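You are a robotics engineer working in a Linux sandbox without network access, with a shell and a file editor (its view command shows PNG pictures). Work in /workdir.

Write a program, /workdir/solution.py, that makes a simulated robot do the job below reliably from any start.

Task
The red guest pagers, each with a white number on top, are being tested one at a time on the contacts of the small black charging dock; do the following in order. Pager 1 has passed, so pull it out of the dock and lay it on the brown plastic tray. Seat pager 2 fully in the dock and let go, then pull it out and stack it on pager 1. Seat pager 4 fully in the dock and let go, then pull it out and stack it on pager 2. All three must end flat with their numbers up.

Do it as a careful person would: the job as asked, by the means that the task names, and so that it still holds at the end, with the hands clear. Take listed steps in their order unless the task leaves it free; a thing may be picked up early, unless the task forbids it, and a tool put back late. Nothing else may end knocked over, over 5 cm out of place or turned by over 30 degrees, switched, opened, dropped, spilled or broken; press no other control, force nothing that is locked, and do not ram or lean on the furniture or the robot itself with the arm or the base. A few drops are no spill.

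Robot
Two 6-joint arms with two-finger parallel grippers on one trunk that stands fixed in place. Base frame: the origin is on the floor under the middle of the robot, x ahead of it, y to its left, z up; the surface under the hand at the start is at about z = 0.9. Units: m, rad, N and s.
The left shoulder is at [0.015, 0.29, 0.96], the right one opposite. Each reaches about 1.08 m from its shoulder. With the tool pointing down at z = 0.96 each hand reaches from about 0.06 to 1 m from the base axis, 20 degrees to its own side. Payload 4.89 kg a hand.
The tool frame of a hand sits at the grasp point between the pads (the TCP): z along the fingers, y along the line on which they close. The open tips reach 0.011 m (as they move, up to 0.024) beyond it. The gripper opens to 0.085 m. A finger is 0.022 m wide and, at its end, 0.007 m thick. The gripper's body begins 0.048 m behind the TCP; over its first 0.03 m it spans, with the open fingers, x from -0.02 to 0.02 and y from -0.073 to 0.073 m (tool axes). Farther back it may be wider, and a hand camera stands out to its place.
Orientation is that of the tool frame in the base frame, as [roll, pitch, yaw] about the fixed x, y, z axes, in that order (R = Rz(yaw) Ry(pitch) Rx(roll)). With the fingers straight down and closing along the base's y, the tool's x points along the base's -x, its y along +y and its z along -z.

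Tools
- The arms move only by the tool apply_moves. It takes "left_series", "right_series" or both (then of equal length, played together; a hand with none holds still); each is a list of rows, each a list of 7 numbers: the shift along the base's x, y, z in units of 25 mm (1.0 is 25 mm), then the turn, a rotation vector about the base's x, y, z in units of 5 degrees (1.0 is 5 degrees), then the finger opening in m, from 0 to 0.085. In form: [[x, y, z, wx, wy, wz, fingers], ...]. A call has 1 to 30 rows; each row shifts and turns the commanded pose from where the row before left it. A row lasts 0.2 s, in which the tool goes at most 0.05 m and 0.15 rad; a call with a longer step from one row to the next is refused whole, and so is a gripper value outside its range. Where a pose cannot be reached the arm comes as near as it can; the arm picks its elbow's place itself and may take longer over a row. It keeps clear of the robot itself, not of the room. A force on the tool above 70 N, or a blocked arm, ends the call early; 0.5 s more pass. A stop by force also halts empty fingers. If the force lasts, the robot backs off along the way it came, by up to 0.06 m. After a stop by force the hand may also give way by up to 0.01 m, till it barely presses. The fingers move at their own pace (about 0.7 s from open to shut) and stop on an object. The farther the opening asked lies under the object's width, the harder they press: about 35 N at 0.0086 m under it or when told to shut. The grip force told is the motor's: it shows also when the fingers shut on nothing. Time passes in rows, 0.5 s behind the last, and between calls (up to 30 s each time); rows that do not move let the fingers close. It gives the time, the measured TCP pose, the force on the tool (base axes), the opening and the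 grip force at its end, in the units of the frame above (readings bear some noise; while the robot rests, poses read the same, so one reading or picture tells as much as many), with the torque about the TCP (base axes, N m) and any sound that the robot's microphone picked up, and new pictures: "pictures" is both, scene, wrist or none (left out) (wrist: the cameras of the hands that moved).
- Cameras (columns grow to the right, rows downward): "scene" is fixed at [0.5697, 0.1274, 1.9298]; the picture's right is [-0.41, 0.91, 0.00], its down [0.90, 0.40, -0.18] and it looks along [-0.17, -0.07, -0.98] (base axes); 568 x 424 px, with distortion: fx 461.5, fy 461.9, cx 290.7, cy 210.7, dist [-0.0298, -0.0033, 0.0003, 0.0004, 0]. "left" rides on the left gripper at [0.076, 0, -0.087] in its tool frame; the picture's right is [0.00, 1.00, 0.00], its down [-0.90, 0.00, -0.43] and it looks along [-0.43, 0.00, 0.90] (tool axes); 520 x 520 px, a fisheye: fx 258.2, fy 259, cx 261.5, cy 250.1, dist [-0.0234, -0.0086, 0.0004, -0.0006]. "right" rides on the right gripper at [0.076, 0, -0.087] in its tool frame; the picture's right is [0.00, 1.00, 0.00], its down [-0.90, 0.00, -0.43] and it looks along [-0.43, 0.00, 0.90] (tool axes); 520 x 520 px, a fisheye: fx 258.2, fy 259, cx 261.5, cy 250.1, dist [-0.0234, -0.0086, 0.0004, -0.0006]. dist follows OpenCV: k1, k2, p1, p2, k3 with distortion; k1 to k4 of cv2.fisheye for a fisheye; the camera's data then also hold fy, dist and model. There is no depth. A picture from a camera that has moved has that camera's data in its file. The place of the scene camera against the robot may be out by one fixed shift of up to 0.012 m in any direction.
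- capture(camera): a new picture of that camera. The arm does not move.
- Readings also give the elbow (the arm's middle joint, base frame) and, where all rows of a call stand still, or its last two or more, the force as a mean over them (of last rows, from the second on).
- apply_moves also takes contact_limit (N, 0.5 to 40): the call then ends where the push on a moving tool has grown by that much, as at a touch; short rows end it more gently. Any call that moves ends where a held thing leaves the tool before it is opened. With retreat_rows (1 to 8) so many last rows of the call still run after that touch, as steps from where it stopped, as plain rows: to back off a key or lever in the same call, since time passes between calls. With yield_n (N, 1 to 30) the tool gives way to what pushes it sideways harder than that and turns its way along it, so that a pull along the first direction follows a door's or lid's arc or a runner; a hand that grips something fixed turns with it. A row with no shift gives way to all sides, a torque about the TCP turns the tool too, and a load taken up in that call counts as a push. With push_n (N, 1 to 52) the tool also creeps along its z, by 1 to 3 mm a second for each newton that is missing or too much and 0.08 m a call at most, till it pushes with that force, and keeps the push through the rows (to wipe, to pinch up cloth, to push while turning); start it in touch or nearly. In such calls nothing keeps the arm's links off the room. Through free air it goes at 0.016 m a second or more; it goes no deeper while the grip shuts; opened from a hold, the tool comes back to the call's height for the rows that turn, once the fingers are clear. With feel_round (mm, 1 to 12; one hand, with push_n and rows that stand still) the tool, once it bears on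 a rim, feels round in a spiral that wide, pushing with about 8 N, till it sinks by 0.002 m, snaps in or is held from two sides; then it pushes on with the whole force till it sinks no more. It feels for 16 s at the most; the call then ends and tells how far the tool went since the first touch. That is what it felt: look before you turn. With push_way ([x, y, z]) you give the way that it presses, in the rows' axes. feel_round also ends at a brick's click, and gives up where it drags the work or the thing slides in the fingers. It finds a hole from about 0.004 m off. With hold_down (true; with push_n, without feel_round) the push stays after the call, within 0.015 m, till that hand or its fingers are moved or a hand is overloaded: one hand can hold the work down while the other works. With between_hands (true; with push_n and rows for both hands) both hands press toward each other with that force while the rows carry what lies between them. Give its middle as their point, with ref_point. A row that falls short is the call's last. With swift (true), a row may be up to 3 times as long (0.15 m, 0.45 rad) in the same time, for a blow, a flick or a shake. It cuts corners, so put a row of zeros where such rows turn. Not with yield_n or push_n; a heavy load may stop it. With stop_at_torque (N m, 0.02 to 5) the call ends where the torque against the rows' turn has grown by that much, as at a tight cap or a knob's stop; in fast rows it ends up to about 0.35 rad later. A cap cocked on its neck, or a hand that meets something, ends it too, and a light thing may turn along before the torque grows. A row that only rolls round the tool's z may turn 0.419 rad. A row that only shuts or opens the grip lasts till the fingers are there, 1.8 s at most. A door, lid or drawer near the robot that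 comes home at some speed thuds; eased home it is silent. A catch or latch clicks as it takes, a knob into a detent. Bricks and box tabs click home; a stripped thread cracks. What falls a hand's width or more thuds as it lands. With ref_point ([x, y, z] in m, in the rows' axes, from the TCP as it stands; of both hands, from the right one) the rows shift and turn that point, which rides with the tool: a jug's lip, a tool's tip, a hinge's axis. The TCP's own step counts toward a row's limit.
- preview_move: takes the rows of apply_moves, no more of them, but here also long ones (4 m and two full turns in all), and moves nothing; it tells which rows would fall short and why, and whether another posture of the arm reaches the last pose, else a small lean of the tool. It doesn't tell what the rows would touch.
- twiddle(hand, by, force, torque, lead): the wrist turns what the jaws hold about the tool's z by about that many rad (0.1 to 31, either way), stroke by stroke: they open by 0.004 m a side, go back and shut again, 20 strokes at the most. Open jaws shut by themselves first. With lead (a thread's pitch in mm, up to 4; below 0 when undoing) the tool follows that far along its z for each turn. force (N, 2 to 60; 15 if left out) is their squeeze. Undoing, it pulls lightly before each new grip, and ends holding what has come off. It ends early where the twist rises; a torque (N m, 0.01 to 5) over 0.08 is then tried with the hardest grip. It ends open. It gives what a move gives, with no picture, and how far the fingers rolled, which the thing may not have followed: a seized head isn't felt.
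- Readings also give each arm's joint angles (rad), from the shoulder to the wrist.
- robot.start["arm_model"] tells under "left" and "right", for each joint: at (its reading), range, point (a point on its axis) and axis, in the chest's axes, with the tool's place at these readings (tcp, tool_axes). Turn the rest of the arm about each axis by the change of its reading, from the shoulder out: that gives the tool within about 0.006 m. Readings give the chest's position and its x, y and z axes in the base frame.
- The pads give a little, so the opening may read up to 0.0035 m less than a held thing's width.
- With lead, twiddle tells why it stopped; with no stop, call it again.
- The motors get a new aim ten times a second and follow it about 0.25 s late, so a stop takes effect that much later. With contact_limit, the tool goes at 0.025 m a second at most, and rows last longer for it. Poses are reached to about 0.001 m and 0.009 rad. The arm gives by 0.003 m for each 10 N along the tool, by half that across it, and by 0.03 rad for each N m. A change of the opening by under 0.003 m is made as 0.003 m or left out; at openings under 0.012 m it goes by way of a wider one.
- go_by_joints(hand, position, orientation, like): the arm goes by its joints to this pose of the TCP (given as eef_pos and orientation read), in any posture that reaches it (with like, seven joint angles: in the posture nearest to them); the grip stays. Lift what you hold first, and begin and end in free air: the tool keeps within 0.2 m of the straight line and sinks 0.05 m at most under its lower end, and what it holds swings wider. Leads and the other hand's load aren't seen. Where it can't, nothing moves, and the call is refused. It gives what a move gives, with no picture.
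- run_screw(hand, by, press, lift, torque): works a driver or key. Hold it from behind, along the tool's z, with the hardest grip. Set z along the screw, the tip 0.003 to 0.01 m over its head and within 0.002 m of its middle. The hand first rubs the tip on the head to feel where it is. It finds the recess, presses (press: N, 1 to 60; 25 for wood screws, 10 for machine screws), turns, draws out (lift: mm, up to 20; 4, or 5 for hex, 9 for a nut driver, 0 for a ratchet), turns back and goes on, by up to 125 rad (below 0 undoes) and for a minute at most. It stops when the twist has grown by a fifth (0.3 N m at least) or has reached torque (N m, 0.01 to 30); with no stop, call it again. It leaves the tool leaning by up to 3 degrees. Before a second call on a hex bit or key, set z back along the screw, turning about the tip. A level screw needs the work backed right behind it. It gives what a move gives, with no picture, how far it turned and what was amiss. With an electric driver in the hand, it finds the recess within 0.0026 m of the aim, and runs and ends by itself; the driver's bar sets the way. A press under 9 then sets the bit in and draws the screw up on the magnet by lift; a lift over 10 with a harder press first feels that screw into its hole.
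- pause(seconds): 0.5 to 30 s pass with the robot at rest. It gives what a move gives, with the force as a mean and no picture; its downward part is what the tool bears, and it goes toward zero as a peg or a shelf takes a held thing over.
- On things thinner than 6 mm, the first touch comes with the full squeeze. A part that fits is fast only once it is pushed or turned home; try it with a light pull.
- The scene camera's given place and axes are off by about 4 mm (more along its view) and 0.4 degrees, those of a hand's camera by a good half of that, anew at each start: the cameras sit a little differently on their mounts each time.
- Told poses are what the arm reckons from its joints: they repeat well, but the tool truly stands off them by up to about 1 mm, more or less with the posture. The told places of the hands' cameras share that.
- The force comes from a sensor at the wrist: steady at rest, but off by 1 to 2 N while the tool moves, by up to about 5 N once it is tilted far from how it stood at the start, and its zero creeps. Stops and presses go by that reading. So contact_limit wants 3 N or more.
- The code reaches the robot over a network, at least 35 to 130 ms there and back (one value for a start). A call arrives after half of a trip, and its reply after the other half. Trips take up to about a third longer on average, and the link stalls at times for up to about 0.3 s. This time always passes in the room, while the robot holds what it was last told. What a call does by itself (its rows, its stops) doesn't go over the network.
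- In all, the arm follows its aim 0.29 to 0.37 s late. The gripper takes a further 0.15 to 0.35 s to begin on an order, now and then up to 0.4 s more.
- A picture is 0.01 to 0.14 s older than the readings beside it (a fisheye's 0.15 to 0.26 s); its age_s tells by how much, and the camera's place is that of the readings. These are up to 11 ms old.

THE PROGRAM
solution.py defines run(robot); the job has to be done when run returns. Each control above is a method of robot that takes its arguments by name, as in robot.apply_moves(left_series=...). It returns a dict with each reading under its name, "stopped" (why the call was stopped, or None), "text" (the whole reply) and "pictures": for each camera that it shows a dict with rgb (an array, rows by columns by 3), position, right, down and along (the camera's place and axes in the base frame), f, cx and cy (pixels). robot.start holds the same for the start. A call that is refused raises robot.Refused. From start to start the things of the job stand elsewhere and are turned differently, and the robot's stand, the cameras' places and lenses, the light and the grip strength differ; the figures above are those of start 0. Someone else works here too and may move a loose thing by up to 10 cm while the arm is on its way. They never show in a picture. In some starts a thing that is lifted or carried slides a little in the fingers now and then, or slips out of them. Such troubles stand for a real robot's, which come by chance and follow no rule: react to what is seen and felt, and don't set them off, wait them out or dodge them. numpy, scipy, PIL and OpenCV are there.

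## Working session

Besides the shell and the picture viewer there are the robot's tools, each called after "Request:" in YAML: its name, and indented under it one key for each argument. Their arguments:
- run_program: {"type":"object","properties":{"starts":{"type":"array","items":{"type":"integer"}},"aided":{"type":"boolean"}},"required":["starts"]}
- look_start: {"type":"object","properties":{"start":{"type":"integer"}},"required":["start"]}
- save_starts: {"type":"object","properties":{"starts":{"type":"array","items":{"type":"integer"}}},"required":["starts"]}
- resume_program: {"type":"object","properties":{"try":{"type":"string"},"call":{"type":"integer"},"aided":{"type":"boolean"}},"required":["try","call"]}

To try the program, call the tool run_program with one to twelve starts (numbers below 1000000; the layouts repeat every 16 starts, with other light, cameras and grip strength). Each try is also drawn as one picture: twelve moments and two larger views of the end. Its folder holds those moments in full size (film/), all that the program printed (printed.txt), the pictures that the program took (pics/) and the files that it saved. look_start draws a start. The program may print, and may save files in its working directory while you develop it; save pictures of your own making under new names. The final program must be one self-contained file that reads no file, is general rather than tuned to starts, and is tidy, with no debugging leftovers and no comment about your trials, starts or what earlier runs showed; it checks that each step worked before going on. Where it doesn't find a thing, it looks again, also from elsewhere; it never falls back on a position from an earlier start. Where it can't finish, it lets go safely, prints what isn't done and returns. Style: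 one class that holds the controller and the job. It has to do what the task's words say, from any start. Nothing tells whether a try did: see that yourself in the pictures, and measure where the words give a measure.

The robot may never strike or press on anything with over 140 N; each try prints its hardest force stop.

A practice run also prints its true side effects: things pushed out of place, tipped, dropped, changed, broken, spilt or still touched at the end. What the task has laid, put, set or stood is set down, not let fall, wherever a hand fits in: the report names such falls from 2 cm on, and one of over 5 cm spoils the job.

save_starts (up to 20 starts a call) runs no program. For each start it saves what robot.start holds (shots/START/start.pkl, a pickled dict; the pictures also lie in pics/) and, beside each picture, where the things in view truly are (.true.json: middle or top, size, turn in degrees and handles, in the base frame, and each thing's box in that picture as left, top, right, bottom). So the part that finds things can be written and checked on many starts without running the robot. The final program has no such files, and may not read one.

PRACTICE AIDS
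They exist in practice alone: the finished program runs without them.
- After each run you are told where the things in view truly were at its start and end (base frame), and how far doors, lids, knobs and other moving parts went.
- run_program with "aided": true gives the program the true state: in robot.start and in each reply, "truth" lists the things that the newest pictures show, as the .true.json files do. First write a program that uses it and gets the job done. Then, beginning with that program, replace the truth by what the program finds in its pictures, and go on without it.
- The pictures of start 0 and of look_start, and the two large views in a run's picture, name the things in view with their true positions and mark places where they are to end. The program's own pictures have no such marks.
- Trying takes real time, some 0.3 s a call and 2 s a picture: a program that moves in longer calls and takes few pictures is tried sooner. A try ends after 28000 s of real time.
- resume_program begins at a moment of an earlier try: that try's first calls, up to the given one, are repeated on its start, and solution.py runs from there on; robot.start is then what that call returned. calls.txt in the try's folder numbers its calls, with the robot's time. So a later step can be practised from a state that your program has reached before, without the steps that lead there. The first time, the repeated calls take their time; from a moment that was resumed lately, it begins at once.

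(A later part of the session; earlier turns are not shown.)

```bash
cd /workdir && wc -l job.py && cat tmp/dev.sh && cat tmp/main_inject.py
```

```text
1408 job.py
#!/bin/bash
cd /workdir && cat job.py tmp/debug.py $1 > solution.py && python -c "import solution" && echo built
import os
def MAIN(job):
    rng = np.random.default_rng(int.from_bytes(os.urandom(4), 'little'))
    real = job.robot.__getattr__('apply_moves'); state = dict(left=5)
    def apply_moves(**kw):
        key = f'{job.hand}_series'
        if job.held is not None and key in kw and 'contact_limit' not in kw and state['left'] > 0:
            rows = kw[key]; start = job.tool()[:3, 3]
            path = start + 0.025 * np.cumsum(np.array(rows)[:, :3], 0)
            names = [f.name for f in traceback.extract_stack()]
            if np.linalg.norm(path[-1, :2] - start[:2]) > 0.05 and 'put_aside' not in names:
                spots = []
                for k, p in enumerate(path[:-1]):
                    d = np.linalg.norm(p[:2] - job.dock[:2, 3])
                    if 0.008 < d < 0.075: spots.append((k, 'dock', 0.25))
                    q = np.abs(place(np.linalg.inv(job.tray), p)[:2]) - TRAY_OUTER / 2
                    if -0.035 < q.max() < 0.02: spots.append((k, 'trayrim', 0.15))
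                    for n, pose in job.pagers.items():
                        if n != job.held and 0.02 < np.linalg.norm(p[:2] - pose[:2, 3]) < 0.07: spots.append((k, f'pager{n}', 0.8))
                if spots:
                    k, what, chance = spots[rng.integers(len(spots))]
                    if rng.random() < chance:
                        state['left'] -= 1
                        log('INJECT', what, 'row', k, path[k].round(3))
                        real(**{key: rows[:k + 1] + [[0] * 6 + [OPEN]] * 2})
                        r = dict(real(**{key: [[0, 0, 0.6, 0, 0, 0, OPEN]] * 2}))
                        r['stopped'] = 'injected'
                        return r
        return real(**kw)
    job.robot.apply_moves = apply_moves
    job.run()
```

```bash
cd /workdir && sed -n 1,480p job.py
```

```text
"""Tests guest pagers in their charging dock and stacks them on the tray.

Poses are 4 x 4 matrices in the base frame. A pager's z axis leaves through its number.
"""
from itertools import product
from types import SimpleNamespace

import cv2
import numpy as np
from scipy.ndimage import distance_transform_edt, maximum_filter, maximum_filter1d
from scipy.spatial.transform import Rotation

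HANDS = ("left", "right")
SIDE = {"left": 1, "right": -1}
PASSED, TO_TEST = 1, (2, 4)

WIDE, THICK = 0.072, 0.024
DOCK_WIDE, DOCK_HIGH, DOCK_FLOOR = 0.100, 0.025, 0.009
SEATED = DOCK_FLOOR + (THICK - DOCK_HIGH) / 2
DOCK_LAMPS = np.array([[-0.0525, 0.015, -0.0005], [-0.0525, -0.015, -0.0005]])
TRAY_OUTER, TRAY_INNER = np.array([0.28, 0.17]), np.array([0.25, 0.14])
TRAY_HIGH, TRAY_FLOOR = 0.014, 0.004

OPEN, SHUT = 0.085, 0.062
TIP_OPEN, TIP_SHUT, FINGER, PALM = 0.011, 0.016, 0.011, -0.044
CAMERA = np.array([0.076, 0.0, -0.087])
SHALLOW, DEEP = 0.0065, 0.015
HOVER, CLEAR = 0.032, 0.012
FITTED, READ = 0.6, 1.15

CELL = 0.005
GRID = np.moveaxis(np.mgrid[0.2:1.0:CELL, -0.6:0.7:CELL], 0, -1)
LAYERS = np.arange(0.01, 0.15, 0.01)

# Outlines of the printed numbers in mm, with the stroke on the left of each line.
DIGITS = {
    1: [[(-2.3, 15.5), (-9.7, 10.8), (-9.7, 5.9), (-2.3, 10.3), (-2.3, -11), (-10, -11),
         (-10, -15.7), (11.2, -15.7), (11.2, -11), (4.1, -11), (4.1, 15.5)]],
    2: [[(-5.8, 14.8), (-9.4, 11.6), (-10.8, 7.1), (-4.8, 6.8), (-3.1, 9.9), (-0.1, 10.9),
         (3.1, 9.3), (3.7, 5.9), (1.9, 2.8), (-4.8, -3.2), (-9.2, -8), (-11.2, -11.4),
         (-11.2, -15.6), (10.6, -15.6), (10.6, -10.6), (-3.9, -10.6), (-2.3, -8.2), (5.4, -1.8),
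         (8.8, 2.2), (10.1, 5.6), (10.1, 8.8), (7.6, 13.6), (3.3, 15.6), (-1.1, 15.9)]],
    4: [[(0.9, 15.7), (-12.1, -4.5), (-12.1, -9.3), (2.3, -9.3), (2.3, -15.6), (8.3, -15.6),
         (8.3, -9.3), (12.4, -9.3), (12.4, -4.4), (8.3, -4.4), (8.3, 15.7)],
        [(2.3, 9.3), (2.3, -4.3), (-6.6, -4.3)]],
    5: [[(-9.2, 15.6), (-10.6, -1.8), (-4.6, -1.8), (-2.5, -0.2), (1.2, -0.4), (3.9, -2.9),
         (4.4, -5.9), (3.4, -9), (0, -10.8), (-3.2, -9.8), (-5, -7), (-11.2, -7.5), (-8.3, -13.6),
         (-4.5, -15.6), (1.9, -16), (7.6, -13.5), (10.3, -9.8), (11.1, -5), (10, 0), (5.8, 4.4),
         (1.5, 5.2), (-4.3, 3.6), (-3.8, 10.6), (9.3, 10.6), (9.3, 15.6)]],
}


def shift(x=0.0, y=0.0, z=0.0):
    pose = np.eye(4)
    pose[:3, 3] = x, y, z
    return pose


def turn(x=0.0, y=0.0, z=0.0):
    pose = np.eye(4)
    pose[:3, :3] = Rotation.from_rotvec([x, y, z]).as_matrix()
    return pose


def flat(x, y, z, yaw=0.0):
    return shift(x, y, z) @ turn(z=yaw)


def pointing_down(x, y, z, yaw=0.0):
    return flat(x, y, z, yaw) @ turn(y=np.pi)


def place(pose, points):
    return np.asarray(points) @ pose[:3, :3].T + pose[:3, 3]


def yaw_of(pose):
    return np.arctan2(pose[1, 0] - pose[0, 1], pose[0, 0] + pose[1, 1])


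def least_yaw(pose):
    """The smallest yaw that lines up with the sides of a square thing."""
    return (yaw_of(pose) + np.pi / 4) % (np.pi / 2) - np.pi / 4


def tilt_of(pose):
    return np.arccos(np.clip(pose[2, 2], -1, 1))


def apart(a, b):
    return np.linalg.norm(a[:3, 3] - b[:3, 3])


def beside(a, b):
    return np.linalg.norm(a[:2, 3] - b[:2, 3])


def angle_between(a, b):
    return np.arccos(np.clip((np.sum(a[:3, :3] * b[:3, :3]) - 1) / 2, -1, 1))


def facing(pose, eye):
    """1 if a pager's number squarely faces the eye, -1 if its underside does, 0 if it is seen edge-on."""
    x, y, z = place(np.linalg.inv(pose), eye)
    z -= np.clip(z, -THICK / 2, THICK / 2)
    return z / np.linalg.norm([x, y, z])


def in_line(eye, a, b):
    """Whether the numbers of two pagers would show at the same place."""
    first, second = (place(pose, [0, 0, THICK / 2]) - eye for pose in (a, b))
    return np.linalg.norm(np.cross(first, second)) < 0.03 * np.linalg.norm(first)


def same_shape(pose):
    """The eight poses in which a pager fills the same space."""
    return [pose @ flip @ quarter for flip in (np.eye(4), turn(x=np.pi)) for quarter in QUARTERS]


def turned_like(pose, model):
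    return min(same_shape(pose), key=lambda turned: angle_between(turned, model))


def swing_and_yaw(tool):
    """Splits a tool's orientation into its lean from straight down and its yaw."""
    upright = tool @ turn(y=np.pi)
    yaw = yaw_of(upright)
    return np.r_[Rotation.from_matrix((upright @ turn(z=-yaw))[:3, :3]).as_rotvec()[:2], yaw]


def rounded_box(wide, high, corner, upper, lower):
    """Points on a square box with rounded corners and rounded upper and lower edges."""
    points = []
    for (sign, edge), rise in product(((1, upper), (-1, lower)), np.linspace(0, np.pi / 2, 6)):
        radius = corner - edge + edge * np.cos(rise)
        z = sign * (high / 2 - edge + edge * np.sin(rise))
        arc = [(wide / 2 - corner + radius * np.cos(a), wide / 2 - corner + radius * np.sin(a), z)
               for a in np.linspace(0, np.pi / 2, 7)]
        points += [place(quarter, arc) for quarter in QUARTERS]
    return np.vstack(points)


def stroke_edges(outlines):
    """Points along a number's outline on the pager's top, and the ways out of the stroke."""
    points, normals = [], []
    for outline in outlines:
        corners = np.array(outline) / 1000
        for a, b in zip(corners, np.roll(corners, -1, 0)):
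            length = np.linalg.norm(b - a)
            count = max(1, int(length / 0.0015) - 1)
            for k in range(count):
                points.append([*(a + (b - a) * (k + 1) / (count + 1)), THICK / 2])
                normals.append([(b - a)[1] / length, (a - b)[0] / length, 0])
    return np.array(points), np.array(normals)


def hand_points():
    """Points that bound the gripper and its camera, in the tool frame."""
    sections = [(FINGER, OPEN / 2, TIP_OPEN), (FINGER, OPEN / 2 + 0.007, TIP_OPEN),
                (FINGER, WIDE / 2 + 0.004, TIP_SHUT), (0.013, 0.06, -0.02), (0.02, 0.073, -0.048),
                (0.02, 0.073, -0.078), (0.045, 0.03, -0.07), (0.05, 0.05, -0.14)]
    points = [(i * x, j * y, z) for x, y, z in sections for i in (-1, 0, 1) for j in (-1, 1)]
    points += [(x, y, -0.07) for x in (-0.075, 0.1) for y in (-0.02, 0.02)]
    return np.array(points)


QUARTERS = [turn(z=k * np.pi / 2) for k in range(4)]
PAGER_SHAPE = rounded_box(WIDE, THICK, 0.010, 0.0098, 0.0098)
DOCK_SHAPE = rounded_box(DOCK_WIDE, DOCK_HIGH, 0.012, 0.002, 0.004)
PAGER_POINTS = np.array(list(product(*[np.linspace(-WIDE / 2, WIDE / 2, 5)] * 2,
                                     (-THICK / 2, THICK / 2))))
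HAND_POINTS = hand_points()
JOINT_POINTS = np.array([[0, 0, -0.075], *product((-0.04, 0.04), (-0.04, 0.04), (-0.05,))])
STROKES = {number: stroke_edges(outlines) for number, outlines in DIGITS.items()}
ANY_WAY, LEVEL, ON_PLANE = [0, 1, 2, 3, 4, 5], [0, 1, 2, 5], [0, 1, 5]


class PagerJob:
    """The controller of both arms and the job itself."""

    def __init__(self, robot):
        self.robot = robot
        self.reading = robot.start
        self.arms = {hand: self.arm_geometry(hand) for hand in HANDS}
        self.aim = {hand: self.tool(hand) for hand in HANDS}
        self.fingers = {hand: OPEN for hand in HANDS}
        self.hand = None
        self.held = None
        self.grasp = None
        self.level = 0.9
        self.gain = {}
        self.mount_error = {hand: np.zeros(3) for hand in HANDS}
        self.views_of_voxel = np.zeros((len(LAYERS), *GRID[::2, ::2].shape[:2]))
        self.views_through_voxel = np.zeros_like(self.views_of_voxel)
        self.dock = None
        self.dock_by_hand = {}
        self.lamp_works = False
        self.tray = None
        self.counter = None
        self.outside = np.zeros(GRID.shape[:2])
        self.pagers = {}
        self.patches = []
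        self.read_close = set()
        self.set_down = set()
        self.missed = []

    # ---- Cameras

    def make_view(self, camera, picture):
        rgb = np.asarray(picture["rgb"], np.float32)
        if camera not in self.gain:
            pixels = rgb.reshape(-1, 3)
            pixels = pixels[(pixels.min(1) > 70) & (pixels.max(1) < 245)]
            self.gain[camera] = 1 / np.median(pixels / pixels.mean(1, keepdims=True), 0)
        burnt = np.clip((rgb.min(2, keepdims=True) - 200) / 50, 0, 1)
        rgb = (rgb * (self.gain[camera] * (1 - burnt) + burnt)).astype(np.float32)
        axes = np.array([picture["right"], picture["down"], picture["along"]], float).T
        axes = Rotation.from_matrix(axes).as_matrix()
        eye, tool = np.array(picture["position"], float), None
        if camera in HANDS:
            tool = self.tool(camera)
            eye += tool[:3, :3] @ self.mount_error[camera]
        return SimpleNamespace(
            camera=camera, rgb=rgb, red=rgb @ np.float32([1, -2, 1]), axes=axes, eye=eye, tool=tool,
            focal=np.array([picture["f"], picture["fy"]]), dist=np.array(picture["dist"], float),
            centre=np.array([picture["cx"], picture["cy"]]), fisheye=picture["model"] == "fisheye",
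            holding=self.held is not None and camera == self.hand)

    def look(self, camera=None):
        camera = camera or self.hand
        view = self.make_view(camera, self.robot.capture(camera=camera)["pictures"][camera])
        if camera in HANDS:
            self.carve(view)
        return view

    @staticmethod
    def project(view, points):
        x, y, z = np.moveaxis((points - view.eye) @ view.axes, -1, 0)
        k = view.dist
        if view.fisheye:
            radius = np.hypot(x, y) + 1e-12
            angle = np.minimum(np.arctan2(radius, z), 1.5)
            scale = angle * np.polyval([k[3], k[2], k[1], k[0], 1], angle ** 2) / radius
            u, v = x * scale, y * scale
        else:
            x, y = x / z, y / z
            square = x * x + y * y
            scale = np.polyval([k[4], k[1], k[0], 1], square)
            u = x * scale + 2 * k[2] * x * y + k[3] * (square + 2 * x * x)
            v = y * scale + 2 * k[3] * x * y + k[2] * (square + 2 * y * y)
        return np.stack([u, v], -1) * view.focal + view.centre

    @staticmethod
    def sample(image, pixels):
        pixels = np.asarray(pixels, np.float32)
        rows = pixels.reshape(-1, pixels.shape[-2], 2)
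        values = cv2.remap(image, rows[..., 0], rows[..., 1], cv2.INTER_LINEAR)
        return values.reshape(pixels.shape[:-1] + image.shape[2:])

    def visible(self, view, points):
        """Which points lie in the picture and are not behind the camera's own hand."""
        pixels = self.project(view, points)
        size = np.array(view.rgb.shape[1::-1])
        inside = np.all((pixels > 2) & (pixels < size - 3), -1)
        if view.tool is None:
            return inside
        inside &= np.linalg.norm(pixels - (size - 1) / 2, axis=-1) < 0.47 * size[0]
        x, y, z = np.moveaxis((points - view.eye) @ view.tool[:3, :3], -1, 0)
        if view.holding:
            return inside & (x > -0.3 * z)
        return inside & ((x > -0.6 * z) | ((np.abs(y) < 0.4 * z) & (x > -1.25 * z)))

    def from_above(self, view, grid, z):
        """The picture laid onto a level plane, and where that plane is visible."""
        points = np.dstack([grid, np.full(grid.shape[:2], z)])
        return self.sample(view.rgb, self.project(view, points)), self.visible(view, points)

    # ---- Fitting shapes to pictures

    def outline(self, view, shape, pose, count=120):
        """Points of a convex shape on its outline in the picture, and the ways out of it."""
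        rays = place(pose, shape) - view.eye
        ahead = (pose[:3, 3] - view.eye) / np.linalg.norm(pose[:3, 3] - view.eye)
        across = np.cross(view.axes[:, 1], ahead)
        across /= np.linalg.norm(across)
        image = rays @ np.array([across, np.cross(ahead, across)]).T / (rays @ ahead)[:, None]
        hull = cv2.convexHull(np.float32(1000 * image), returnPoints=False)[:, 0]
        hull = np.r_[hull, hull[0]]
        run = np.r_[0, np.cumsum(np.linalg.norm(np.diff(image[hull], axis=0), axis=1))]
        steps = (np.arange(count) + 0.5) / count * run[-1]
        points = place(pose, np.array([np.interp(steps, run, c) for c in shape[hull].T]).T)
        pixels = self.project(view, points)
        normals = (np.roll(pixels, -1, 0) - np.roll(pixels, 1, 0))[:, ::-1] * [1, -1]
        normals /= np.linalg.norm(normals, axis=1, keepdims=True) + 1e-9
        return points, pixels, normals * np.sign(np.sum(normals * (pixels - pixels.mean(0))))

    def stroke_outline(self, view, number, pose):
        points, ways = STROKES[number]
        pixels = self.project(view, place(pose, points))
        along = self.project(view, place(pose, points + 1e-4 * np.cross([0, 0, 1], ways))) - pixels
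        normals = along[:, ::-1] * [-1, 1] / (np.linalg.norm(along, axis=1, keepdims=True) + 1e-12)
        return place(pose, points), pixels, normals

    def profiles(self, image, pixels, normals, offsets):
        line = pixels[:, None] + offsets[None, :, None] * normals[:, None]
        beside = normals[:, None, ::-1] * [1, -1]
        values = sum(self.sample(image, line + k * beside) for k in (-1, 0, 1)) / 3
        return cv2.GaussianBlur(values, (7, 1), 1.0)

    @staticmethod
    def peak_offset(slope, index, offsets):
        index = np.clip(index, 1, slope.shape[1] - 2)
        a, b, c = (slope[np.arange(len(index)), index + k] for k in (-1, 0, 1))
        return offsets[index] + np.clip(0.25 * (a - c) / np.minimum(a - 2 * b + c, -1e-6), -.5, .5)

    def falling_edges(self, image, pixels, normals, reach):
        """How far out along each normal the image falls most steeply."""
        offsets = np.arange(-reach - 1.5, reach + 1.6, 0.5)
        values = self.profiles(image, pixels, normals, offsets)
        slope = values[:, :-4] - values[:, 4:]
        return self.peak_offset(slope, slope.argmax(1), offsets[2:-2]), slope.max(1) > 12

    def outer_edges(self, view, pixels, normals, reach):
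        """The outermost change of colour around red; a glossy rim mirrors what is beside it."""
        offsets = np.arange(-reach - 7, reach + 2.1, 0.5)
        values = self.profiles(view.rgb, pixels, normals, offsets)
        red = values @ np.float32([1, -2, 1])
        slope = np.linalg.norm(values[:, :-2] - values[:, 2:], axis=2)
        near = np.abs(offsets[1:-1]) <= reach
        peaks = (slope >= np.roll(slope, 1, 1)) & (slope > np.roll(slope, -1, 1)) & near
        peaks &= slope > np.maximum(6, 0.45 * (slope * near).max(1, keepdims=True))
        last = slope.shape[1] - 1 - peaks[:, ::-1].argmax(1)
        red_inside = red[:, offsets <= 0].max(1) > np.maximum(red[:, -1] + 15, 35)
        return self.peak_offset(slope, last, offsets[1:-1]), peaks.any(1) & red_inside

    def cover(self, view, poses):
        """A mask of the picture that is 1 on the pagers at these poses."""
        mask = np.zeros(view.red.shape, np.float32)
        for pose in poses:
            if (pose[:3, 3] - view.eye) @ view.axes[:, 2] > 0.04:
                pixels = self.outline(view, PAGER_SHAPE, pose, 40)[1]
                cv2.fillPoly(mask, [np.int32(np.round(pixels))], 1)
        return mask

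    def fit(self, views, pose, free, reaches, number=None, others=(), dock=False):
        """Draws a pager or the dock onto its edges; gives the pose and the share that is met."""
        masks = [self.cover(view, others) for view in views]
        share = 0.0
        for reach in reaches:
            rows, gaps, spans, rim, judged = [], [], [], [], 0
            for view, mask in zip(views, masks):
                span = np.clip(reach * view.focal[0] / np.linalg.norm(pose[:3, 3] - view.eye), 2, 45)
                points, pixels, normals = self.outline(view, DOCK_SHAPE if dock else PAGER_SHAPE, pose)
                if dock or span > 4.5:
                    image = -view.rgb[..., 1] if dock else view.red
                    gap, found = self.falling_edges(image, pixels, normals, span)
                else:
                    gap, found = self.outer_edges(view, pixels, normals, span)
                shown = self.sample(mask, pixels + 2 * normals) < 0.5
                if dock:
                    shown &= points[:, 2] > pose[2, 3]
                if not view.holding or apart(pose, view.tool) > 0.05:
                    shown &= self.visible(view, points)
                judged += max(shown.sum(), 0.45 * len(shown))
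                parts = [(points, pixels, normals, gap, found & shown, True)]
                if number and facing(pose, view.eye) > 0.3:
                    points, pixels, normals = self.stroke_outline(view, number, pose)
                    gap, found = self.falling_edges(-view.red, pixels, normals, min(span, 6))
                    parts.append((points, pixels, normals, gap, found, False))
                for points, pixels, normals, gap, used, is_rim in parts:
                    arms = points - pose[:3, 3]
                    nudged = points + 1e-5 * np.array([e + 0 * arms for e in np.eye(3)]
                                                      + [np.cross(e, arms) for e in np.eye(3)])
                    slopes = np.sum((self.project(view, nudged) - pixels) * normals, -1) / 1e-5
                    rows.append(slopes[free].T[used])
                    gaps.append(gap[used])
                    spans.append(np.full(used.sum(), span))
                    rim.append(np.full(used.sum(), is_rim))
            rows, gaps, spans, rim = (np.concatenate(a) for a in (rows, gaps, spans, rim))
            if len(gaps) < 25:
                return pose, 0.0
            damping = np.diag(np.array([1e4] * 3 + [30 + 3e4 * reach] * 3)[free])
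            step = np.zeros(6)
            for narrowing in (1, 2, 3, 5, 5):
                weights = 1 / (1 + ((gaps - rows @ step[free]) * narrowing / spans) ** 2)
                step[free] = np.linalg.solve(rows.T * weights @ rows + damping, rows.T * weights @ gaps)
            share = np.sum(rim & (np.abs(gaps - rows @ step[free]) < 1.2)) / judged
            pose = shift(*pose[:3, 3] + step[:3]) @ turn(*step[3:]) @ shift(*-pose[:3, 3]) @ pose
            if min(np.linalg.norm(pose[:3, 3] - view.eye) for view in views) < 0.07:
                return pose, 0.0
        return pose, share

    def stroke_match(self, view, number, pose):
        """From -1 to 1: how much of a number's outline has white inside and red outside."""
        if facing(pose, view.eye) <= 0.3:
            return 0.0
        points, ways = STROKES[number]
        outside, inside = (self.sample(view.red, self.project(view, place(pose, points + k * ways)))
                           for k in (0.0018, -0.0018))
        return np.mean(np.clip((outside - inside) / (0.3 * np.maximum(outside, inside) + 12), -1, 1))

    def read_number(self, views, pose):
        """The number on a pager, or None; the pose turned to suit it; and how well it matches."""
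        turned = same_shape(pose)
        matches = sorted((max(self.stroke_match(view, number, t) for view in views), number, k)
                         for number in DIGITS for k, t in enumerate(turned))
        match, number, k = matches[-1]
        rival = max(m for m, other, _ in matches if other != number)
        if match > 0.55 and match > rival + 0.15:
            return number, turned[k], match
        return None, pose, 0.0

    # ---- Finding things

    def red_patches(self, view, others=()):
        """Rough level poses of the red patches that the given pagers don't explain."""
        grid = cv2.resize(GRID, None, fx=2, fy=2)
        z = self.level + 0.7 * THICK
        rgb, shown = self.from_above(view, grid, z)
        pixels = self.project(view, np.dstack([grid, np.full(shown.shape, z)]))
        explained = self.sample(cv2.dilate(self.cover(view, others), np.ones((5, 5))), pixels) > 0.5
        red = rgb @ np.float32([1, -2, 1])
        mask = np.uint8(shown & ~explained & (red > 30) & (red > 0.3 * rgb[..., 0]))
        mask = cv2.morphologyEx(mask, cv2.MORPH_CLOSE, np.ones((3, 3)))
        patches = []
        for contour in cv2.findContours(mask, cv2.RETR_EXTERNAL, cv2.CHAIN_APPROX_NONE)[0]:
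            points = np.float32(grid[contour[:, 0, 1], contour[:, 0, 0]])
            (x, y), size, degrees = cv2.minAreaRect(points)
            if 0.05 < max(size) < 0.2 and min(size) > 0.018:
                patches.append(flat(x, y, self.level + THICK / 2, np.radians(degrees)))
        return patches

    def dark_surround(self, view, pose):
        """The share of a pager's surround that is black, as the dock's rim is."""
        spokes = list(product((-0.024, -0.008, 0.008, 0.024), (0.041, 0.044, 0.047, 0.05, 0.053), (0.004,)))
        points = np.array([place(pose @ quarter, spokes) for quarter in QUARTERS]).reshape(16, 5, 3)
        pixels = self.project(view, points)
        black = (self.sample(view.rgb, pixels).max(-1) < 85) & (self.sample(view.red, pixels) < 20)
        return np.mean((black & self.visible(view, points)).any(1))

    def scan(self, views):
        """All pagers that far views show: their poses, numbers if legible, and dark surrounds."""
        sightings = []
        for view in views:
            for patch in self.red_patches(view):
                pose, share = max((self.fit([view], patch @ turn(z=a), ON_PLANE, (.015, .008, .004, .002))
                                   for a in (0, np.pi / 4)), key=lambda result: result[1])
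                pose = pose if share > 0.5 else patch
                number, pose, match = self.read_number([view], pose)
                sightings.append(SimpleNamespace(pose=pose, share=share, number=number, match=match,
                                                 dark=self.dark_surround(view, pose) * (share > 0.4)))
        found = []
        while sightings:
            best = max(sightings, key=lambda s: s.share)
            same = [s for s in sightings if apart(s.pose, best.pose) < 0.05]
            sightings = [s for s in sightings if apart(s.pose, best.pose) >= 0.05]
            legible = max(same, key=lambda s: s.match)
            found.append(SimpleNamespace(pose=best.pose, share=best.share, number=legible.number,
                                         match=legible.match, dark=max(s.dark for s in same)))
        return found

    def find_tray(self, views):
        """Lays the tray's rectangle over what the views show as brown; False if there is too little."""
        brown, bare = np.zeros((2, *GRID.shape[:2]), bool)
        for view in views:
            rgb, shown = self.from_above(view, GRID, self.level + TRAY_HIGH / 2)
            r, g, b = np.moveaxis(rgb, -1, 0)
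            brown |= shown & (r > 70) & (r - b > 0.36 * r) & (g - b > 0.25 * (r - b))
            bare |= shown & (r > 80) & (np.abs(r - b) < 0.22 * r)
        evidence = np.float32(np.where(brown, 1, np.where(bare, -1, -0.1)))
        offsets = np.moveaxis(np.mgrid[-34:35, -34:35] * CELL, 0, -1)
        best = (0.3, None)
        for yaw in np.radians(np.arange(0, 180, 2)):
            within = TRAY_OUTER / 2 - np.abs(offsets @ turn(z=yaw)[:2, :2])
            kernel = np.float32(np.clip(within / CELL + 0.5, 0, 1).prod(-1))
            score = cv2.filter2D(evidence, -1, kernel / kernel.sum(), borderType=cv2.BORDER_CONSTANT)
            cell = np.unravel_index(score.argmax(), score.shape)
            if score[cell] > best[0]:
                best = (score[cell], flat(*GRID[cell], self.level + TRAY_FLOOR, yaw))
        if best[1] is not None:
```

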